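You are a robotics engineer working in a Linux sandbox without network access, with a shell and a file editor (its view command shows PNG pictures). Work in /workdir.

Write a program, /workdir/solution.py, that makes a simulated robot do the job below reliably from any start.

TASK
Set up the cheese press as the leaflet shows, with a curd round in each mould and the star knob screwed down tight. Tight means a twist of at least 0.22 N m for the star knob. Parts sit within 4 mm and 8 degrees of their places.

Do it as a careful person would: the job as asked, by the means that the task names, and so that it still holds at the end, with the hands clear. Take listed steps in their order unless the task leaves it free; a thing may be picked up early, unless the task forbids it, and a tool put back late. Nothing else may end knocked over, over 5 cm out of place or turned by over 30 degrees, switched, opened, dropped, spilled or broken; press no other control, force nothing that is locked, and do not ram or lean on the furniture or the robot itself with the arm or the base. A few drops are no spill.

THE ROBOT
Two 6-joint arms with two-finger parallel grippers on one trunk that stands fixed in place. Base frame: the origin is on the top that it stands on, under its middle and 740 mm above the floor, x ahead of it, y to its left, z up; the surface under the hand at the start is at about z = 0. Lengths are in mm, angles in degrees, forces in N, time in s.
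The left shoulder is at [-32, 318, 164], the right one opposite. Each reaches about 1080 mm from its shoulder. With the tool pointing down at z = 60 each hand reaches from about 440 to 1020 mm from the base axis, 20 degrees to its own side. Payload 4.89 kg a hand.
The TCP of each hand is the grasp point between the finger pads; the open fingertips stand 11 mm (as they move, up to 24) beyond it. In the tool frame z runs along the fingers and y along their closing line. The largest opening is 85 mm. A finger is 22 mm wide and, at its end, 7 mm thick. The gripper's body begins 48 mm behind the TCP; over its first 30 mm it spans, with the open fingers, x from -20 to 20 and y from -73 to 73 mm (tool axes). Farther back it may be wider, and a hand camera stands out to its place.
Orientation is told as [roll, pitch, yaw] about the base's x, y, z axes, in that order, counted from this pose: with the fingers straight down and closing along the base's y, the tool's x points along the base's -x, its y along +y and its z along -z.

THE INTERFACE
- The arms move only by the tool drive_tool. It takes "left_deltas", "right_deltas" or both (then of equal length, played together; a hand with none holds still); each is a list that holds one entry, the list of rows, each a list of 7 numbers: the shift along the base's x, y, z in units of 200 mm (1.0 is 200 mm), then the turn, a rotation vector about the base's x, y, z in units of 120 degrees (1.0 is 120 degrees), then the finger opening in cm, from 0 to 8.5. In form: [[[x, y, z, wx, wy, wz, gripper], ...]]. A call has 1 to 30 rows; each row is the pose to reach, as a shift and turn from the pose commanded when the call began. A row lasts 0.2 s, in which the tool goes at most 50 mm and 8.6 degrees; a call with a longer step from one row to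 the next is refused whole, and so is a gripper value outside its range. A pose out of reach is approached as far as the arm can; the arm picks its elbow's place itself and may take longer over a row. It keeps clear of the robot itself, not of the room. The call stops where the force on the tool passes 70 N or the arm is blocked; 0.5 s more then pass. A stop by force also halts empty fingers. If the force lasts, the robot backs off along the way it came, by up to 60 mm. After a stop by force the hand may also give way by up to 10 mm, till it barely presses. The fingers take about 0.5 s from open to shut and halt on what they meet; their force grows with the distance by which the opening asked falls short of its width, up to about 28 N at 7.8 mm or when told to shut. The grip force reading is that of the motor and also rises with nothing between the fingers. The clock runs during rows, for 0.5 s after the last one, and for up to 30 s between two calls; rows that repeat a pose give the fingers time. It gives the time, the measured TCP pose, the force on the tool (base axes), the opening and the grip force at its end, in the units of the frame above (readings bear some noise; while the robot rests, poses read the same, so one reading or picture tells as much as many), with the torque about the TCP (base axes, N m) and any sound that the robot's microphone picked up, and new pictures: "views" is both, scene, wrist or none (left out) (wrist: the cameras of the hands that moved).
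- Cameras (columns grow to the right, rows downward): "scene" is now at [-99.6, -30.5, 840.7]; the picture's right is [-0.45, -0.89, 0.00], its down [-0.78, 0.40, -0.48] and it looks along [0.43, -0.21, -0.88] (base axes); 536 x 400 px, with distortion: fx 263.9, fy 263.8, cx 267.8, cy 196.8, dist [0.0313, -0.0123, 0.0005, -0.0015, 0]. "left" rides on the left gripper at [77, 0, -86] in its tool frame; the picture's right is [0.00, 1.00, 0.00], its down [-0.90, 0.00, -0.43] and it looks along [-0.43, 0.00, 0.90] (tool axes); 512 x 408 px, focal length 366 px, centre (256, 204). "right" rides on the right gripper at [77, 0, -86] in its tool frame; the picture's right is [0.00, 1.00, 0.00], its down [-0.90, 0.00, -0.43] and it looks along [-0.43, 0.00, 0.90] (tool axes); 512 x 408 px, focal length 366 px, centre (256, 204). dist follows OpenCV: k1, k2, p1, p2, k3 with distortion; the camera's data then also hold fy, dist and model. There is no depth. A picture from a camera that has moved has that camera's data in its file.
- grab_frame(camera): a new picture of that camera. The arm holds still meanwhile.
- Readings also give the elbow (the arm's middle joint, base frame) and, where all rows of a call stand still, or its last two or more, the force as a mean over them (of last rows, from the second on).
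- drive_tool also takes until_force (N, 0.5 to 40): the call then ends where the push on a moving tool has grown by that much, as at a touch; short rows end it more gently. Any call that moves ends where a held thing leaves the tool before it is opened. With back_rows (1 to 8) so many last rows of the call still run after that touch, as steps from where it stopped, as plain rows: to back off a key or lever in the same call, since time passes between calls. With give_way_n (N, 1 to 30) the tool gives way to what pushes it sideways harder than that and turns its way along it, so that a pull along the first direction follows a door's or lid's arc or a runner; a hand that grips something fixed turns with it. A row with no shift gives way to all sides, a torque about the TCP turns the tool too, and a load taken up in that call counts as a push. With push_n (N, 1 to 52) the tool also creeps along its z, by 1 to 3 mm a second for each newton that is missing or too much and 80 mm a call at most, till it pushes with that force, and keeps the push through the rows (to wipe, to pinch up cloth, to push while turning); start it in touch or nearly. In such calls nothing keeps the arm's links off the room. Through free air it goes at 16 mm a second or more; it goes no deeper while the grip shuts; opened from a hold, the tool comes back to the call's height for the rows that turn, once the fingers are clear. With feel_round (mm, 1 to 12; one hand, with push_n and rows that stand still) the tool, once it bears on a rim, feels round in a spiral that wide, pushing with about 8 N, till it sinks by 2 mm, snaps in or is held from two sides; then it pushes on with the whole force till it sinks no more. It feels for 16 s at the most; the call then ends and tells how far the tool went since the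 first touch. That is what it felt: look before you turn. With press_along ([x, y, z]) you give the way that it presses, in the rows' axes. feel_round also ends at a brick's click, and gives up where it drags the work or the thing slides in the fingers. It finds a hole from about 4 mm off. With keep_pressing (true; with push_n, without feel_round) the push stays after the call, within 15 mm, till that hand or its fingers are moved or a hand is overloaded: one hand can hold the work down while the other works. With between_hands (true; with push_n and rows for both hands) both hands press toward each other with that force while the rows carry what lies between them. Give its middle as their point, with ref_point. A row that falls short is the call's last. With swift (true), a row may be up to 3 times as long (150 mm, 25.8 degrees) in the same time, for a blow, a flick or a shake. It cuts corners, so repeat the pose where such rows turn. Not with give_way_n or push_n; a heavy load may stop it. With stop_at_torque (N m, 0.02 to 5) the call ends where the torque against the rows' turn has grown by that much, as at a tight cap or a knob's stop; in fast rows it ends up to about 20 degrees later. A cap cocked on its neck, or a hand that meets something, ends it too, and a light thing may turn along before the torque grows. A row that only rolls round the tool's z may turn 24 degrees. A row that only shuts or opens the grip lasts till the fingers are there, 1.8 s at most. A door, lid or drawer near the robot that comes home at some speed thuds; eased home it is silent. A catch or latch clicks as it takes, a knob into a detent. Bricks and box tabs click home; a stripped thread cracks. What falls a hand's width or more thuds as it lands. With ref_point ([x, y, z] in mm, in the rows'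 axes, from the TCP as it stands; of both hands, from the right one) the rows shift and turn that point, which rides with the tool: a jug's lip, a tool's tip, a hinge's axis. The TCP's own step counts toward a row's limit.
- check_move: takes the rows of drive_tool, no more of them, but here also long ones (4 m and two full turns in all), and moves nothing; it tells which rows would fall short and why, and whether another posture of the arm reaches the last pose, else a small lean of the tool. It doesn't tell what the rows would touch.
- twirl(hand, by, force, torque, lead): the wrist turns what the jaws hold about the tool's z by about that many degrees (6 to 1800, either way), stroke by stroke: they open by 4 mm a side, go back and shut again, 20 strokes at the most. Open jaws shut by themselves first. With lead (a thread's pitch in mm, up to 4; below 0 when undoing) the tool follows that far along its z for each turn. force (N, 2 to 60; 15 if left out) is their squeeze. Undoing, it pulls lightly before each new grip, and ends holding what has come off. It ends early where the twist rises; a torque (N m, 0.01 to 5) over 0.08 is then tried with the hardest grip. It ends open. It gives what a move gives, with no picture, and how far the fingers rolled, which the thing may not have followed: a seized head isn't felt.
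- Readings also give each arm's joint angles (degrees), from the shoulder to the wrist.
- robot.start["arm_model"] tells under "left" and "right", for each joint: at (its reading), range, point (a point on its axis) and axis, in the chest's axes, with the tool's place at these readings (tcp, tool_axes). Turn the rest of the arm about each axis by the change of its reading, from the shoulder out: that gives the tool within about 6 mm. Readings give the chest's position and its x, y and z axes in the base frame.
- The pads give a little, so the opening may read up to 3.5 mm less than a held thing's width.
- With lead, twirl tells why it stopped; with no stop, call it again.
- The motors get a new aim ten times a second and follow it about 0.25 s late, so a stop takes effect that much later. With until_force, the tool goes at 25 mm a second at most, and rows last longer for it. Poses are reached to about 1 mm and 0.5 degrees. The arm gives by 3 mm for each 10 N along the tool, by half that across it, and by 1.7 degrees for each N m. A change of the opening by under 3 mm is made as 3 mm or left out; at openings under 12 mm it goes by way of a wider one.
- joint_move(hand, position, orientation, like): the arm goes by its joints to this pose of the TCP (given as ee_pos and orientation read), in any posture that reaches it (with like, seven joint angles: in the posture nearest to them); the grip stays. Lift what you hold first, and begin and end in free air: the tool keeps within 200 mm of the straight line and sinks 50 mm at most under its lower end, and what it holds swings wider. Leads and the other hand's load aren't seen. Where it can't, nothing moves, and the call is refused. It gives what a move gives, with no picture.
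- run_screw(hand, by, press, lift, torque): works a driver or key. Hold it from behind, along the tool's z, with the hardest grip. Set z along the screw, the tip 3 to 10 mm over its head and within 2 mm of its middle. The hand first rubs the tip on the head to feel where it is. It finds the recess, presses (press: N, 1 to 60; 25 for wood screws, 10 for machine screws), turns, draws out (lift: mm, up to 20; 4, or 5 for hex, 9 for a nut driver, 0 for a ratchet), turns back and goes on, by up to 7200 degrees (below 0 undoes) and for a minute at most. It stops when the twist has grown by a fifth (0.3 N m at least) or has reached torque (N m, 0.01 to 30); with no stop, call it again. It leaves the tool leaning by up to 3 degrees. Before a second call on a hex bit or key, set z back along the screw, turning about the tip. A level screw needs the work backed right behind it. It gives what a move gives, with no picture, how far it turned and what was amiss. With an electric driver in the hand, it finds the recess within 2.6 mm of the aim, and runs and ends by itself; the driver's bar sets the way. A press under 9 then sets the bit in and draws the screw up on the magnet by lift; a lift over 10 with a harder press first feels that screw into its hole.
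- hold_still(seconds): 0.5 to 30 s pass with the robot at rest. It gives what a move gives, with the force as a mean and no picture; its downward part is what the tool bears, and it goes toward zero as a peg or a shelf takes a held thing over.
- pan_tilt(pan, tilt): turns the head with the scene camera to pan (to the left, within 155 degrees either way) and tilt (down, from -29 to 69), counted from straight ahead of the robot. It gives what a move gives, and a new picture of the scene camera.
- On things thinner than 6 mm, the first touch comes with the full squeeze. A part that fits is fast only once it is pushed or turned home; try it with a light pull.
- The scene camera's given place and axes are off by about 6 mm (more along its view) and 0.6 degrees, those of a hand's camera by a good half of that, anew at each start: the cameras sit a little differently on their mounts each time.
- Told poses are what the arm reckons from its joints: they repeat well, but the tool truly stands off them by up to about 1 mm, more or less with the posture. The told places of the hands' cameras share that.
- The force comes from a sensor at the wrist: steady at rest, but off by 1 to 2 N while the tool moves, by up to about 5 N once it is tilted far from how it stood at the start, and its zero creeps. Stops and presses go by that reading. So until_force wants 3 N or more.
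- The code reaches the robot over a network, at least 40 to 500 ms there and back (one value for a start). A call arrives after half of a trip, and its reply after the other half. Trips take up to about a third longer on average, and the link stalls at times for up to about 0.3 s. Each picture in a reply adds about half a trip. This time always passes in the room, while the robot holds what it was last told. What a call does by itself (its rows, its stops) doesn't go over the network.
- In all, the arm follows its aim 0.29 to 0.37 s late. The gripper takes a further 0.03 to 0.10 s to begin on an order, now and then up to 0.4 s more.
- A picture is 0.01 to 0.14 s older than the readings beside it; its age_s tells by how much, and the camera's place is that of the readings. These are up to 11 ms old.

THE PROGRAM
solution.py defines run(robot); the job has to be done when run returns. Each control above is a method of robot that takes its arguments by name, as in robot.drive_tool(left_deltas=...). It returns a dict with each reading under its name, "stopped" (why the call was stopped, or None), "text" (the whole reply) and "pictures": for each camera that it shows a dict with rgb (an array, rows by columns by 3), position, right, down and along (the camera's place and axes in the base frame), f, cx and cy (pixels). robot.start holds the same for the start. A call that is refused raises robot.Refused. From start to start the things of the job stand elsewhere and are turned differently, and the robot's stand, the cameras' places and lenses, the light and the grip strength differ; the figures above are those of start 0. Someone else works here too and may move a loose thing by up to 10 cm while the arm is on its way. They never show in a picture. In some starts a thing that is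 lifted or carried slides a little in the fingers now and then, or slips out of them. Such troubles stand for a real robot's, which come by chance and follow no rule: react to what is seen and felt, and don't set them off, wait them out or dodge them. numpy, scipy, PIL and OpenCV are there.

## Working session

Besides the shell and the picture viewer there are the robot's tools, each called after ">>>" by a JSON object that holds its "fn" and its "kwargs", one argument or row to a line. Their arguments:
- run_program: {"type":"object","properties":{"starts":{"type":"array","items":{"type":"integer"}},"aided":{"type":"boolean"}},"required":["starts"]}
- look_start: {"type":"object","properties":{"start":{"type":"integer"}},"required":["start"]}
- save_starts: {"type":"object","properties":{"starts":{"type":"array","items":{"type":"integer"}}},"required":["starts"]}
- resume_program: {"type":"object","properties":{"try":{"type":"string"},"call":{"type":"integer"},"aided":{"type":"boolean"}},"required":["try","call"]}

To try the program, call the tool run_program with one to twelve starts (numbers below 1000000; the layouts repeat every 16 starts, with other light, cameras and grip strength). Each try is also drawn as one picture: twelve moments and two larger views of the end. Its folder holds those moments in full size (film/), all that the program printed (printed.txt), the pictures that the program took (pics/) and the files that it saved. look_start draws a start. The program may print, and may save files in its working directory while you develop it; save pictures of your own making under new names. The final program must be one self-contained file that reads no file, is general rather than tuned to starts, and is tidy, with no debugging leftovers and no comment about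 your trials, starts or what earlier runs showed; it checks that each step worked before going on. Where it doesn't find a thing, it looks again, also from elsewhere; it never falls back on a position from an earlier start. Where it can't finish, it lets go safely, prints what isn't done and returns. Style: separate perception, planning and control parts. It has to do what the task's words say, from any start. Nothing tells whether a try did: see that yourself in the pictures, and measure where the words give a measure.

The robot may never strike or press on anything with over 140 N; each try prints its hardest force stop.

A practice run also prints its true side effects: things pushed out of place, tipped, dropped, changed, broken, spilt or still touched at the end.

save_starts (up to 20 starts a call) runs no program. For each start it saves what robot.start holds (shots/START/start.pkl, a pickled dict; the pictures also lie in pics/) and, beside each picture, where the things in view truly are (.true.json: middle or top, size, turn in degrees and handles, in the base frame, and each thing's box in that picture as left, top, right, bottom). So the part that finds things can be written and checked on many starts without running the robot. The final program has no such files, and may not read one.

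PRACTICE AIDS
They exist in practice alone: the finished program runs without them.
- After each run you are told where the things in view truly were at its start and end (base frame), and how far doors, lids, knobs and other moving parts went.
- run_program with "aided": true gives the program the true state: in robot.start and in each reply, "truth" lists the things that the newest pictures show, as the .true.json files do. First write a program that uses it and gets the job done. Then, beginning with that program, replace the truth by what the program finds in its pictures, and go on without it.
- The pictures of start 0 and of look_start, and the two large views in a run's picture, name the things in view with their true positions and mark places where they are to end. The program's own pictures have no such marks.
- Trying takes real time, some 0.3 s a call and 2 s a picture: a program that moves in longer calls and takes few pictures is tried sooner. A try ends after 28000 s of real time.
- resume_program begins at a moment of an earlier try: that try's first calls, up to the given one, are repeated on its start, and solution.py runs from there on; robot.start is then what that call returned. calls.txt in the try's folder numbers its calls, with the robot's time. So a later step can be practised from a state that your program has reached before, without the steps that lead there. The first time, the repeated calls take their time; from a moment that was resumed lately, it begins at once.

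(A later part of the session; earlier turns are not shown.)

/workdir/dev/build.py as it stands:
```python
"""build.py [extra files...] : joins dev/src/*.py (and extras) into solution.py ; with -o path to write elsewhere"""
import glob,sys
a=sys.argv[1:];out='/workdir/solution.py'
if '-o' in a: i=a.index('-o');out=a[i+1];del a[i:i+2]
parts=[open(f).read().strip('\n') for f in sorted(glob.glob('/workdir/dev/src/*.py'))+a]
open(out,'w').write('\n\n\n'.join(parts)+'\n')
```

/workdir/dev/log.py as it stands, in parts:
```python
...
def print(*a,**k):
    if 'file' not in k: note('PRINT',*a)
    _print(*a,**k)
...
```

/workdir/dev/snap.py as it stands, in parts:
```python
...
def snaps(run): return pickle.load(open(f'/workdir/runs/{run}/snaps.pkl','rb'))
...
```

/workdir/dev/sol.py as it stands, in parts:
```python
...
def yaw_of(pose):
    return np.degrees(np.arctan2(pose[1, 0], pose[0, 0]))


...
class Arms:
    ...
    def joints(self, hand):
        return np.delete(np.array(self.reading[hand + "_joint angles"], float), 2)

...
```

```bash
cd /workdir/dev; cat src/05_shapes.py src/16_stock.py; cat log.py snap.py n.sh
```

```text
# =============================================================================
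# SHAPES: each is a set of upright slabs (x, y, half length, half width, radius, bottom, top, bore radius)
# =============================================================================

def disc(radius, bottom, top, x=0.0, y=0.0, bore=0.0):
    return [x, y, 0.0, 0.0, radius, bottom, top, bore]


def block(half_x, half_y, bottom, top, x=0.0, y=0.0):
    return [x, y, half_x, half_y, 0.0, bottom, top, 0.0]


def leaflet_slabs(count=10):
    """A stepped block round the leaflet and its prop."""
    levels = np.linspace(0, LEAFLET_RIDGE[2], count + 1)
    fronts, backs = (np.linspace(y, LEAFLET_RIDGE[1], count + 1) for y in (LEAFLET_FOOT[1], -LEAFLET_FOOT[1]))
    return [block(LEAFLET_FOOT[0], (back - front) / 2, bottom, top, y=(back + front) / 2)
            for front, back, bottom, top in zip(fronts, backs, levels, levels[1:])]


LEAFLET_FOOT, LEAFLET_RIDGE = np.array([210.0, -96.5, 0.0]), np.array([210.0, 38.0, 265.0])
SEAT_OFFSET = 52.0
POST_TOP = 181.0
SHAPES = {kind: np.array(slabs) for kind, slabs in {
    "base": [block(125, 65, 0, 24), disc(5, 24, POST_TOP - 2), disc(4, 24, POST_TOP)]
            + [disc(3.5, 24, 34, x, y) for x in (-66, 66) for y in (-52, 52)],
    "pan": [block(99, 45, 0, 3), disc(9.7, 3, 24, bore=5.75)]
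           + [disc(33, 3, 12, x, bore=32) for x in (-SEAT_OFFSET, SEAT_OFFSET)]
           + [disc(32.5, 3, 9.5, x, bore=30) for x in (-SEAT_OFFSET, SEAT_OFFSET)]
           + [block(100, 1.15, 0, 19.5, y=y) for y in (-44.85, 44.85)]
           + [block(1.15, 46, 0, 19.5, x=x) for x in (-98.85, 98.85)],
    "mould": [disc(29, 0, 56, bore=26.2), disc(28, 0, 4)],
    "curd": [disc(24, 3, 43), disc(21.3, 0, 46)],
    "follower": [disc(25, 1, 10.7), disc(12, 10.7, 33.5), disc(5, 33.5, 49), disc(2.5, 35, 52)],
    "bar": [block(80, 17, 0, 16), disc(8, 0, 16, bore=5.75)]
           + [disc(8, 0, 16, x, bore=6.25) for x in (-SEAT_OFFSET, SEAT_OFFSET)],
    "spring": [disc(9.7, 0, 29, bore=7.5)],
    "washer": [disc(13.8, 0, 8.7, bore=6.5)],
    "knob": [disc(21, 8, 22, bore=5.5), disc(11, 0, 8, bore=5.5)]
            + [disc(5, 8, 22, 20.5 * np.cos(a), 20.5 * np.sin(a)) for a in np.arange(6) * np.pi / 3],
    "slate": [block(85, 40, 0, 6)],
    "board": [block(90, 35, 0, 7.5)] + [disc(5, 7.5, 28, x) for x in (-60, 0, 60)],
    "leaflet": leaflet_slabs(),
}.items()}
EDGE_SPACING = {kind: float(np.clip((slabs[:, 2] + slabs[:, 4]).max() / 12, 1.2, 4.0)) for kind, slabs in SHAPES.items()}


def finger_reach(opening):
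    """How far the fingertips stand beyond the TCP."""
    link = 57.15
    return 24.4 - link + np.sqrt(link ** 2 - (opening / 2 - 5.7) ** 2)


def hand_slabs(narrow, wide=None):
    """The hand in tool axes, with all the room that the fingers sweep between two openings."""
    wide = narrow if wide is None else wide
    tip, inner, outer = finger_reach(narrow), narrow / 2, wide / 2
    slabs = [block(20, 68, -96, -47), disc(38, -200, -94), block(12, 17, -121, -80, x=-42),
             block(17, 13, -118, -80, x=81), block(16, 8, -124, -98, x=52)]
    for side in (-1, 1):
        for half_x, near, far, back, front in ((11, inner, outer + 7.5, tip - 38, tip),
                                               (10, inner + 5, outer + 14, tip - 46, tip - 6),
                                               (17, inner + 1, outer + 31, -50, tip - 42)):
            slabs.append(block(half_x, (far - near) / 2, back, front, y=side * (far + near) / 2))
    return np.array(slabs)


FINGER_SLABS = slice(5, None)


def slab_distance(points, slabs):
    """Signed distance of points from the nearest of the slabs."""
    p = points[..., None, :]
    dx, dy = np.abs(p[..., 0] - slabs[:, 0]) - slabs[:, 2], np.abs(p[..., 1] - slabs[:, 1]) - slabs[:, 3]
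    aside = np.hypot(np.maximum(dx, 0), np.maximum(dy, 0)) + np.minimum(np.maximum(dx, dy), 0) - slabs[:, 4]
    above = np.maximum(slabs[:, 5] - p[..., 2], p[..., 2] - slabs[:, 6])
    outside = np.hypot(np.maximum(aside, 0), np.maximum(above, 0))
    return (outside + np.minimum(np.maximum(aside, above), 0)).min(axis=-1)


def outline(slab, spacing):
    """Points round a slab's outline, seen from above, and their outward normals."""
    x, y, half_x, half_y, radius = slab[:5]
    if radius:
        count = 4 * max(2, int(np.ceil(np.pi * radius / 2 / spacing)))
        angle = np.arange(count) * 2 * np.pi / count
        normals = np.stack([np.cos(angle), np.sin(angle)], axis=1)
        return radius * normals + (x, y), normals
    points, normals = [], []
    for normal, across, along in (((1, 0), half_x, half_y), ((0, 1), half_y, half_x),
                                  ((-1, 0), half_x, half_y), ((0, -1), half_y, half_x)):
        steps = np.linspace(-along, along, int(np.ceil(2 * along / spacing)) + 1)
        points.append(across * np.array(normal) + steps[:, None] * (-normal[1], normal[0]))
        normals.append(np.tile(normal, (len(steps), 1)))
    return np.vstack(points) + (x, y), np.vstack(normals).astype(float)


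def at_height(points, z):
    return np.concatenate([points, np.broadcast_to(z, points.shape[:-1])[..., None]], axis=-1)


def lattice(*axes):
    return np.stack(np.meshgrid(*axes, indexing="ij"), axis=-1).reshape(-1, len(axes))


def top_face(slab, spacing, inset=0.0):
    """A grid of points on a slab's top, so far inside its outline."""
    steps = [np.arange(-(half // spacing), half // spacing + 1) * spacing for half in slab[2:4] + slab[4]]
    points = at_height(lattice(*steps) + slab[:2], slab[6])
    return points[slab_distance(points, np.array([[*slab[:5], -1e3, 1e3]])) <= -inset]


def skin(slabs, spacing=6.0):
    """Points all over the sides and tops of slabs."""
    points = []
    for slab in np.array(slabs):
        levels = np.linspace(slab[5], slab[6], int(np.ceil((slab[6] - slab[5]) / (2 * spacing))) + 1)
        points += [at_height(outline(slab, spacing)[0], z) for z in levels] + [top_face(slab, 1.7 * spacing)]
    return np.vstack(points)


SKINS = {kind: skin(slabs, 12.0 if kind == "leaflet" else 6.0) for kind, slabs in SHAPES.items()}
MAST_FOOT = np.array([disc(46, 0, 48), block(32, 30, 48, 90), block(90, 27, 88, 106, x=-15), disc(30, 88, 114, -78)])
MAST_SKIN = skin(MAST_FOOT)
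MAST_CAPSULES = (np.array([[0.0, 0.0, 100.0], [-130.0, 0.0, 830.0]]),
                 np.array([[-160.0, 0.0, 780.0], [-130.0, 0.0, 900.0]]), np.array([19.0, 110.0]))


class Thing:
    """Something on the table. Its pose is that of the middle of its underside."""

    def __init__(self, kind, pose):
        self.kind, self.pose = kind, pose

    @property
    def middle(self):
        return moved(self.pose, UP * SKINS[self.kind][:, 2].max() / 2)

    def points(self):
        return moved(self.pose, SKINS[self.kind])

    def capsule(self):
        """The ends and the radius of a capsule that holds it."""
        points = SKINS[self.kind]
        low, high = points.min(axis=0), points.max(axis=0)
        half = np.array([high[0] - high[1] / 2, 0, 0]) * (high[0] > 2 * high[1])
        centre = (low + high) / 2
        radius = np.linalg.norm(points - centre - np.clip(points - centre, -half, half), axis=1).max()
        return moved(self.pose, centre - half), moved(self.pose, centre + half), radius
# =============================================================================
# PERCEPTION: taking stock of the table and keeping track of things
# =============================================================================

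INVENTORY = {  # how many there are and the least score to believe in one; large things come first
    "leaflet": (1, 0.3), "base": (1, 0.35), "pan": (1, 0.3), "board": (1, 0.3), "slate": (1, 0.28), "bar": (1, 0.35),
    "mould": (2, 0.35), "follower": (2, 0.25), "curd": (2, 0.25), "knob": (1, 0.19), "washer": (1, 0.25),
    "spring": (1, 0.12)}
MOUNT_SPREAD = np.array([4.0, 4.0, 4.0, 0.5, 0.5, 0.5])
COARSE_TO_FINE = (12, 9, 7, 5, 4, 3, 2, 2, 2)
GOOD_SHARE, SURE_SHARE = 0.45, 0.7


class TableMap:
    """A grid over the table that tells where the views show it bare and where they show something on it."""
    PITCH = 10.0

    def __init__(self, room, views):
        steps = np.arange(-1300.0, 1301.0, self.PITCH)
        self.cells = at_height(np.dstack(np.meshgrid(steps, steps)), 0.0)
        self.on_table = room.within_edges(self.cells).min(axis=-1) > 10
        self.views, self.shown = views, [self.where(view.shows) for view in views]
        self.bare = np.any([ndimage.binary_erosion(shown & self.where(view.bare), np.ones((3, 3)))
                            for view, shown in zip(views, self.shown)], axis=0)
        self.busy = np.any(self.shown, axis=0) & ~self.bare

    def where(self, test, among=None):
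        result = (self.on_table if among is None else among).copy()
        result[result] = test(self.cells[result])
        return result

    def busy_region(self, spacing):
        busy = self.cells[self.busy][:, :2]
        cells = lattice(*(np.arange(low, high, spacing) for low, high in zip(busy.min(axis=0), busy.max(axis=0))))
        return cells[np.isfinite(cKDTree(busy).query(cells, distance_upper_bound=0.8 * self.PITCH)[0])]

    def open_cells(self):
        """A coarse choice of the cells that lie well within bare stretches."""
        return self.cells[::3, ::3][ndimage.binary_erosion(self.bare, iterations=4)[::3, ::3]][:, :2]

    def clutter(self, things):
        """Points round whatever stands there that is none of the things. Wide patches are taken to be tall."""
        strange = np.zeros_like(self.busy)
        for view, shown in zip(self.views, self.shown):
            left = shown & self.busy
            for thing in things:
                left &= ~self.where(lambda cells: hidden(view.pose[:3, 3], cells, thing.pose, SHAPES[thing.kind], 12.0), left)
            strange |= left
        labels, count = ndimage.label(ndimage.binary_opening(strange, np.ones((4, 4))))
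        points = [np.zeros((0, 3))]
        for label in range(1, count + 1):
            patch = self.cells[labels == label]
            from_feet = np.min([np.linalg.norm((patch - FOOT[hand])[:, :2], axis=1) for hand in HANDS], axis=0)
            heights = np.minimum(min(np.ptp(patch, axis=0).max(), LEAFLET_RIDGE[2]), 85 + (from_feet - 270).clip(0))
            points += [at_height(patch[:, :2], share * heights) for share in np.linspace(0.1, 1, 7)]
        return np.vstack(points)


def is_lying(thing):
    return tilt_of(thing.pose) > 45


def resting_spread(thing, others):
    """How far a thing at rest may be from its pose. On the edge of a support it may lean."""
    if is_lying(thing):
        return np.array([0.4, 4.0, 4.0, 6.0, 0.05, 0.01])
    for other in others:
        if other.kind in SUPPORTS and thing.kind not in SUPPORTS + ("base",):
            outline_gaps = slab_distance(at_height(moved(inverse(other.pose), thing.points())[:, :2], 1.0), SHAPES[other.kind][:1])
            if outline_gaps.min() < 1 and outline_gaps.max() > 0:
                return np.array([4.0, 4.0, 2.0, 6.0, 6.0, 4.0 * (thing.kind in SYMMETRY) + 0.01])
    return np.array([4.0, 4.0, 0.4, 0.05, 0.05, 4.0 * (thing.kind in SYMMETRY) + 0.01])


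def calibrate(views, things):
    """Fits the things and one camera's place on its hand together. Gives that place."""
    sharp = [thing for thing in things if thing.kind not in ("leaflet", "spring") and not is_lying(thing)]
    if sharp:
        fit(sharp, [resting_spread(thing, things) for thing in sharp], views, things, COARSE_TO_FINE, MOUNT_SPREAD)
    return views[0].mount


def take_stock(room, views, overviews=()):
    """Adds to the room the things that it lacks and that the views show."""
    table = TableMap(room, views)
    for kind, (count, least) in INVENTORY.items():
        lacking = count - len(room.all(kind))
        if lacking > 0:
            found = search(kind, [*views, *(overviews if kind == "leaflet" else ())], table.busy_region, room.things, lacking)
            room.things += [thing for score, thing in found[:lacking] if score > least]
    return table


def square_round(point, half):
    return lambda spacing: lattice(*[np.arange(-half, half + 0.1, spacing)] * 2) + point[:2]


def locate(thing, views, things, reach=130.0):
    """Fits a thing to the views, at its last place or else at likely ones near it. Tells whether it was found."""
    others = [other for other in things if other is not thing]

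    def fitted(guess):
        return fit([guess], [resting_spread(guess, others)], views, others, COARSE_TO_FINE)[0], guess

    results = [fitted(Thing(thing.kind, thing.pose))]
    if results[0][0] < SURE_SHARE:
        results += [fitted(guess) for score, guess in search(thing.kind, views, square_round(thing.middle, reach), others)[:3]
                    if score > INVENTORY[thing.kind][1]]
    share, best = max(results, key=lambda result: result[0])
    note("locate", thing.kind, [round(result[0], 2) for result in results])
    if share > GOOD_SHARE:
        thing.pose = nearest_twin(best, thing.pose)
    return share > GOOD_SHARE


def is_still_there(thing, view, things):
    """Whether a close view shows a thing at its pose."""
    probe, others = Thing(thing.kind, thing.pose), [other for other in things if other is not thing]
    share = fit([probe], [resting_spread(probe, others)], [view], others, (8, 6, 4, 3, 3, 3))[0]
    note("down", round(share, 2), (probe.middle - thing.middle))
    return share > 0.35 and np.linalg.norm(probe.middle - thing.middle) < 3


def nearest_twin(thing, pose):
    """Of the poses in which a thing looks the same, the one that is turned least from a given pose."""
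    if is_lying(thing):
        return thing.pose
    yaw = yaw_of(inverse(thing.pose) @ pose)
    return thing.pose @ turn(z=yaw - (wrapped(yaw, SYMMETRY[thing.kind]) if thing.kind in SYMMETRY else 0))


def upright_spread(kind, aside, along, lean):
    """How far a thing may be off: across its axis, along it, and in its lean and its turn."""
    return np.array([aside, aside, along, lean, lean, 2.0 * (kind in SYMMETRY) + 0.01])


def place_in_hand(load, view):
    """Fits a held thing to its hand's view. Gives the share of its edges found, and its pose in tool axes.

    It is taken to have slid only where that fits clearly better.
    """
    squashed = view.tool @ np.diag([1, (view.opening + 0.5) / 48 if load.kind == "curd" else 1, 1, 1])

    def fitted(guess, along, lean, handicap):
        thing = Thing(load.kind, squashed @ guess)
        share = fit([thing], [upright_spread(load.kind, 2.0, along, lean)], [view], (), COARSE_TO_FINE)[0]
        return share - handicap, inverse(squashed) @ thing.pose

    results = [fitted(load.pose, 0.1, 0.1, 0.0), fitted(load.pose, 2.5, 3.0, 0.1)]
    if max(share for share, _ in results) < 0.55:
        pinch = shift(z=finger_reach(view.opening) - 6)
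        results += [fitted(pinch @ turn(y=swing) @ inverse(pinch) @ load.pose @ shift(z=-sunk), 2.5, 3.0, 0.15)
                    for sunk, swing in lattice([0, 5, 10], [0, -8, 8, -18, 18])[1:]]
    share, pose = max(results, key=lambda result: result[0])
    note("held", [round(float(r[0]), 2) for r in results[:2]], len(results), round(share, 2), (pose - load.pose)[:3, 3], turn_between(load.pose, pose), view.opening)
    return share, pose
import pickle,time,traceback,sys
np.set_printoptions(precision=1,suppress=True,linewidth=220)
LOG=[];STATE={}
def note(*a):
    with open('notes.txt','a') as f: print(STATE.get('t'),*[round(float(x),2) if isinstance(x,(float,np.floating)) else x for x in a],file=f)
_call=Arms.call
def _logged_call(self,control,**arguments):
    STATE['n']=STATE.get('n',0)+1
    o=_call(self,control,**arguments);STATE['t']=f"{STATE['n']}@{o['time_s']:.0f}"
    fr=[f.name for f in traceback.extract_stack()[:-1]]
    if control in('grab_frame','pan_tilt'):
        cam=arguments.get('camera','scene');job=STATE.get('job');room=getattr(job,'room',None);mover=getattr(job,'mover',None)
        tag=[f for f in fr if f not in('look','look_round','<listcomp>')][-1]
        LOG.append(dict(tag=tag,n=STATE['n'],mount=self.optics[cam].mount,reading={k:o[k] for k in o if k not in('pictures','text','arm_model')},
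            picture={cam:dict(o['pictures'][cam],rgb=cv2.imencode('.png',o['pictures'][cam]['rgb'])[1])},
            things=[(t.kind,t.pose.copy()) for t in room.things] if room else [],load={h:(l.kind,l.pose.copy()) for h,l in mover.load.items() if l} if mover else {}))
    elif control!='drive_tool': h=arguments.get('hand','right');note('   ',control,arguments,o[h+'_ee_pos'],o[h+'_orientation'],[l for l in o['text'].split('\n') if l and not l.startswith(('time_s','left_','right_','chest','head','truth'))])
    else:
        h='left' if 'left_deltas' in arguments else 'right';opt={k:v for k,v in arguments.items() if 'deltas' not in k}
        if opt or o['stopped'] or 'grip' in fr[-3:] or o.get('sound'):
            note('      ',fr[-2],opt,'z',o[h+'_ee_pos'][2],'F',o[h+'_wrist_force'],'T',o[h+'_wrist_torque'],'w',o[h+'_grip_width'],o[h+'_grasp_force'],o['stopped'] or '',o.get('sound') or '')
        extra=[l for l in o['text'].split('\n') if l and not l.startswith(('time_s','left_','right_','chest','head','truth')) and 'joints allow' not in l]
        if extra and (not o['stopped'] or 'feel_round' in opt): note('      text:',extra)
    return o
Arms.call=_logged_call
_init=Job.__init__
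def _job_init(self,robot): STATE['job']=self;_init(self,robot)
Job.__init__=_job_init
_step=Job.step
def _job_step(self,kind,*a,**k):
    r=self.room;p=self.press
    STATE.setdefault('snaps',{})[STATE['n']]=dict(edges=r.edges,things=[(t.kind,t.pose.copy()) for t in r.things],clutter=r.clutter,bare=r.bare_cells,height=r.travel_height,
        parts={k:r.things.index(t) for k,t in p.parts.items()},opening=dict(self.arms.opening),
        optics={c:(o.camera_in_tool,vars(o.lens),o.mount,list(o.tables)) for c,o in self.arms.optics.items()})
    note('STEP',kind)
    return _step(self,kind,*a,**k)
Job.step=_job_step
_print=print
def print(*a,**k):
    if 'file' not in k: note('PRINT',*a)
    _print(*a,**k)
_run=run
def run(robot):
    try: _run(robot)
    except Exception: note(traceback.format_exc());raise
    finally: pickle.dump(LOG,open('log.pkl','wb'));pickle.dump(STATE.get('snaps'),open('snaps.pkl','wb'))
import pickle,numpy as np
def room_of(S,d):
    r=S.Room(d['edges']);r.things=[S.Thing(k,p) for k,p in d['things']];r.clutter=d['clutter'];r.bare_cells=d['bare'];r.travel_height=d['height'];return r
def snaps(run): return pickle.load(open(f'/workdir/runs/{run}/snaps.pkl','rb'))
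def log(run): return pickle.load(open(f'/workdir/runs/{run}/log.pkl','rb'))
def joints(l,h): return np.delete(np.array(l['reading'][h+'_joint angles'],float),2)
#!/bin/bash
# n.sh run_dir [from-pattern]
sed -n "/${2:-.}/,\$p" /workdir/runs/$1/notes.txt | sed 's/stopped in row \([0-9]*\) ([a-z]* hand): the force on the tool changed by as much as was asked/FS\1/; s/; the commanded pose now.*//; s/np.float64//g; s/array//g; s/  */ /g; s/\[ /[/g' | grep -v "feel {'until_force'.*[0-9] *$" | cut -c1-${3:-200}
```

```bash
cd /workdir/dev; ./n.sh 019_start1 . 330 | grep -v "hardest press" | head -40; ls ../runs/019_start1 ../runs/019_start1/film; sed -n 30,50p ../runs/019_start1/calls.txt
```

```text
13@28 text: ['left hand out of reach, approached as far as the arm can: row 6 (row 6: the arm would meet the other arm; short by 7.0 mm and 1.0 degrees)']
13@28 fell short left [89.3 28.1 54.1 60.1 100.9 -25.3] [-93.5 -14.9 103.8 88.9 89.9 -93.5] [88.1 28.6 53.5 60.5 102.9 -29.4]
14@29 text: ['left hand out of reach, approached as far as the arm can: row 1 (row 1: the arm would meet the other arm; short by 6.0 mm and 1.0 degrees)']
14@29 fell short left [89.3 28. 54.2 60.2 101. -25.2] [-93.5 -14.9 103.8 88.9 89.9 -93.5] [88.1 28.6 53.5 60.5 102.9 -29.4]
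15@30 text: ['left hand out of reach, approached as far as the arm can: row 1 (row 1: the arm would meet the other arm; short by 7.0 mm and 1.0 degrees)']
15@30 fell short left [89.3 28. 54.2 60.2 101. -25.2] [-93.5 -14.9 103.8 88.9 89.9 -93.5] [88.1 28.6 53.5 60.5 102.9 -29.4]
15@30 PRINT A viewpoint was left out: the left arm did not get through.
42@104 text: ['the left upper arm leant on something, up to 5 N']
43@104 rest left [-128. -5. 40. 35. 90. -62.9] -84
44@106 play {} z 404.6 F [-0.3, 0.1, 0.2] T [-0.02, -0.03, 0.0] w 85.2 0.1 stopped in row 5 (left hand): the arm was blocked (upper arm on something outside); the commanded pose is now the measured one 
44@106 PRINT A rest was left out: the left arm was stopped: stopped in row 5 (left hand): the arm was blocked (upper arm on something outside); the commanded pose is now the measured one.
44@106 rest left [-160. -22. 62. 40. 90. -62.9] -84
45@107 play {} z 430.8 F [-2.1, 0.9, -0.1] T [-0.09, -0.19, 0.04] w 85.2 0.2 stopped in row 4 (left hand): the arm was blocked (upper arm on something outside); the commanded pose is now the measured one 
45@107 PRINT A rest was left out: the left arm was stopped: stopped in row 4 (left hand): the arm was blocked (upper arm on something outside); the commanded pose is now the measured one.
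45@107 rest left [0. -22. 62. 40. 90. -62.9] -84
69@177 rest right [-144. -5. 40. 35. 90. 120.] -81
82@203 STEP pan
82@203 plan pan left 0 0 30 60
85@211 locate pan [(0.93)]
85@211 hover pan 1.7 [31.9 -203.9 -0.7] 0.0
88@218 down 0.82 [-0.2 0.1 1.5]
89@219 grip {} z 29.5 F [0.0, -0.3, 0.3] T [0.12, 0.0, -0.01] w 2.7 19.5 
91@222 held [0.52, 0.54] 16 0.65 [0.3 0.7 1.5] [-0.6 4. -0.2] 2.7
91@222 rest right [112. -5. 40. 35. 90. 119.6] 31
91@222 PRINT A rest was left out: there is no free way for the right arm.
91@222 rest right [112. -22. 62. 40. 90. 119.6] 31
91@222 PRINT A rest was left out: there is no free way for the right arm.
91@222 rest right [128. -5. 40. 35. 90. 119.6] 31
91@222 PRINT A rest was left out: there is no free way for the right arm.
93@256 held [0.59, 0.54] 2 0.59 [-0.4 1.2 0.1] [-0.1 -0. -0.3] 2.7
93@256 guides [0.7] [([0.4, -0.3, -0.1])]
96@260 held [0.57, 0.51] 2 0.57 [-0.1 0.2 0.1] [-0. -0. -0.1] 2.7
98@264 lowered 147.0 -0.4
99@270 lowered 10.0 2.4
100@272 lowered 0.0 5.1
101@279 feel_round {'feel_round': 4.0, 'push_n': 8.0, 'press_along': [0, 0, -1]} z 55.9 F [1.7, -0.4, -1.4] T [0.1, 0.04, 0.06] w 3.2 19.4 stopped in row 1 (left hand): it sank and bears again, or is held from two sides; the commanded pose is now the measured one 
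102@281 lowered 0.0 0.8
103@282 grip {} z 56.1 F [-0.1, -0.6, 0.0] T [0.09, -0.01, 0.0] w 8.0 0.1 
105@285 placed 0.84 [-1.2 -0.1 -0.1] [-0.4 -0.2 0.3]
105@285 STEP mould
../runs/019_start1:
calls.txt
film
film.png
log.pkl
notes.txt
pics
printed.txt
snaps.pkl
solution.py

../runs/019_start1/film:
00_0s.png
01_26s.png
02_61s.png
03_96s.png
04_127s.png
05_194s.png
06_270s.png
07_338s.png
08_426s.png
09_593s.png
10_734s.png
11_961s.png
30 69.7 s drive_tool
31 69.8 s grab_frame
32 73.6 s drive_tool
33 73.7 s grab_frame
34 79.9 s drive_tool
35 80.0 s grab_frame
36 84.8 s drive_tool
37 84.9 s grab_frame
38 90.4 s drive_tool
39 95.6 s drive_tool
40 97.6 s drive_tool
41 97.7 s grab_frame
42 104.2 s drive_tool
43 104.3 s grab_frame
44 106.0 s drive_tool
45 107.2 s drive_tool
46 111.5 s drive_tool
47 116.8 s drive_tool
48 116.9 s grab_frame
49 118.6 s drive_tool
50 118.7 s grab_frame
```

```bash
cd /workdir/dev; export OMP_NUM_THREADS=1 OPENBLAS_NUM_THREADS=1; python3 build.py -o sol.py; cat > tmp.py <<'E'
import sol as S, numpy as np, snap
np.set_printoptions(precision=1,suppress=True,linewidth=200)
L=snap.log('019_start1')
for l in L:
    if 30<l['n']<52: print(l['n'],l['tag'],snap.joints(l,'left'),snap.joints(l,'right'),l['reading']['left_elbow'],l['reading']['left_ee_pos'])
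sn=snap.snaps('019_start1');d=sn[min(sn)]
print(d['edges']);
for k,p in d['things']: print(k,p[:3,3],S.yaw_of(p))
c=d['clutter'];print(len(c))
import matplotlib
E
python3 tmp.py; cat ../runs/019_start1/printed.txt | head
```

```text
31 view_from [  34.8   45.8   33.4   90.9  112.3 -117.5] [-93.5 -14.9 103.8  88.9  89.9 -93.5] [306.0, 240.1, 461.0] [719.9, -90.3, 335.0]
33 view_from [  20.8  -24.3  114.9   95.   114.6 -100.5] [-93.5 -14.9 103.8  88.9  89.9 -93.5] [-106.0, 475.8, 550.8] [360.1, 270.5, 335.3]
35 view_from [ 126.2  -14.1  112.6  119.4  104.9 -146.4] [-93.5 -14.9 103.8  88.9  89.9 -93.5] [114.9, 507.0, 576.1] [-270.4, 90.2, 334.8]
37 view_from [  74.3  -10.4  110.4  124.    96.  -166.6] [-93.5 -14.9 103.8  88.9  89.9 -93.5] [32.9, 492.1, 582.1] [90.1, -89.7, 335.3]
41 view_from [ 49.5  27.4  66.9 118.8  85.7 170.1] [-93.5 -14.9 103.8  88.9  89.9 -93.5] [181.9, 266.9, 541.2] [449.8, -270.1, 334.7]
43 view_from [-95.4 -47.1 119.2  60.9 112.5 -62.9] [-93.5 -14.9 103.8  88.9  89.9 -93.5] [96.1, 111.1, 452.9] [90.3, 539.7, 335.0]
48 view_from [ -0.2 -22.2  62.2  40.1  90.1 -63.3] [-67.9  11.2  78.7  74.   70.5  49.5] [-100.1, 412.8, 558.1] [252.4, 286.7, 615.6]
50 view_from [ -0.2 -22.2  62.2  40.1  90.1 -63.3] [-60.1  19.   69.3  75.2  68.6  57.5] [-100.1, 412.8, 558.1] [252.3, 286.8, 615.6]
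[[   0.7    0.7  653.2]
 [  -0.7    0.7  348.8]
 [  -0.7   -0.7  394.9]
 [   0.7   -0.7 1167.1]]
leaflet [568. 142.   0.] -32.99999999999999
base [ 272.4 -294.    -0.3] 135.1968762579582
pan [  31.2 -203.9   -0.9] 56.25783767427222
board [ 550.1 -400.1   -0.4] 135.13178196978427
slate [ 314.6 -551.4    0.2] 141.11906219206156
bar [358.  -66.2   0.2] 38.07819508373421
mould [ 387.  -203.4   -0.2] -9.80382724138396e-06
mould [229.5 -17.8  -0.2] -8.81656773116482e-07
follower [ 358.7 -455.9    0.5] 6.61132989452257e-07
follower [ 703.3 -282.3    0.5] -1.9995223073507666e-08
curd [ 301.4 -609.2    2. ] -0.4799777098363645
curd [ 393.7 -618.5    3.1] 0.6338869647066218
knob [ 544.5 -562.4   -0.2] 38.47909878924348
washer [ 524.3 -215.1    0.7] 3.7301379382070076e-08
spring [ 435.  -102.5    0. ] 0.0
385
A viewpoint was left out: the left arm did not get through.
A rest was left out: the left arm was stopped: stopped in row 5 (left hand): the arm was blocked (upper arm on something outside); the commanded pose is now the measured one.
A rest was left out: the left arm was stopped: stopped in row 4 (left hand): the arm was blocked (upper arm on something outside); the commanded pose is now the measured one.
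A rest was left out: there is no free way for the right arm.
A rest was left out: there is no free way for the right arm.
A rest was left out: there is no free way for the right arm.
Trying again: the right arm was stopped: stopped in row 3 (right hand): the held thing left the tool; the commanded pose is now the measured one.
Trying again: the curd has slipped out of the fingers.
Trying again: the curd sits badly in the fingers.
Trying again: the curd sits badly in the fingers.
  File "/workdir/dev/tmp.py", line 10, in <module>
    import matplotlib
ModuleNotFoundError: No module named 'matplotlib'
```

View /workdir/runs/019_start1/film/03_96s.png

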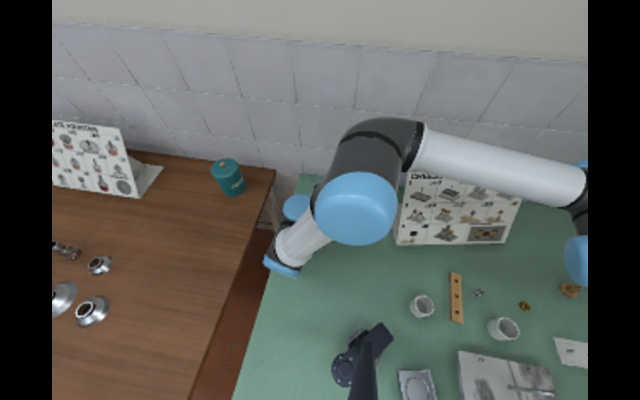

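```bash
cd /workdir/dev; export OMP_NUM_THREADS=1 OPENBLAS_NUM_THREADS=1; cat mont.py; ls ../runs/019_start1/pics | head -40; cat > tmp.py <<'E'
import sol as S, numpy as np, snap, cv2
L=snap.log('019_start1')
ims=[]
for l in L:
    if l['n']<=43:
        cam=list(l['picture'])[0];im=cv2.imdecode(l['picture'][cam]['rgb'],1)[:,:,::-1].copy()
        im=cv2.resize(im,(400,320));cv2.putText(im,str(l['n']),(5,20),0,.7,(0,0,255),2);ims.append(im)
while len(ims)%4: ims.append(ims[0]*0)
cv2.imwrite('../view/a.png',np.vstack([np.hstack(ims[i:i+4]) for i in range(0,len(ims),4)]))
E
python3 tmp.py
```

```text
import sys,cv2,numpy as np
def mont(ims,cols,path,scale=1,labels=None):
    h=max(i.shape[0] for i in ims);w=max(i.shape[1] for i in ims)
    rows=(len(ims)+cols-1)//cols
    M=np.zeros((rows*h,cols*w,3),np.uint8)
    for k,i in enumerate(ims):
        if i.ndim==2: i=np.dstack([i]*3)
        r,c=divmod(k,cols); M[r*h:r*h+i.shape[0],c*w:c*w+i.shape[1]]=i
        if labels: cv2.putText(M,str(labels[k]),(c*w+4,r*h+16),0,0.55,(0,255,255),2)
    if scale!=1: M=cv2.resize(M,None,fx=scale,fy=scale,interpolation=cv2.INTER_CUBIC if scale>1 else cv2.INTER_AREA)
    cv2.imwrite(path,M)
if __name__=='__main__':
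    out=sys.argv[1];cols=int(sys.argv[2]);sc=float(sys.argv[3])
    mont([cv2.imread(p) for p in sys.argv[4:]],cols,out,sc,['/'.join(p.split('/')[-3:]).replace('/pics','').replace('.png','') for p in sys.argv[4:]])
000_left.json
000_left.png
000_right.json
000_right.png
000_scene.json
000_scene.png
003_scene.json
003_scene.png
004_scene.json
004_scene.png
006_left.json
006_left.png
009_left.json
009_left.png
011_left.json
011_left.png
014_left.json
014_left.png
020_left.json
020_left.png
022_left.json
022_left.png
025_left.json
025_left.png
027_left.json
027_left.png
031_left.json
031_left.png
034_left.json
034_left.png
038_left.json
038_left.png
040_left.json
040_left.png
044_left.json
044_left.png
046_left.json
046_left.png
053_left.json
053_left.png
```

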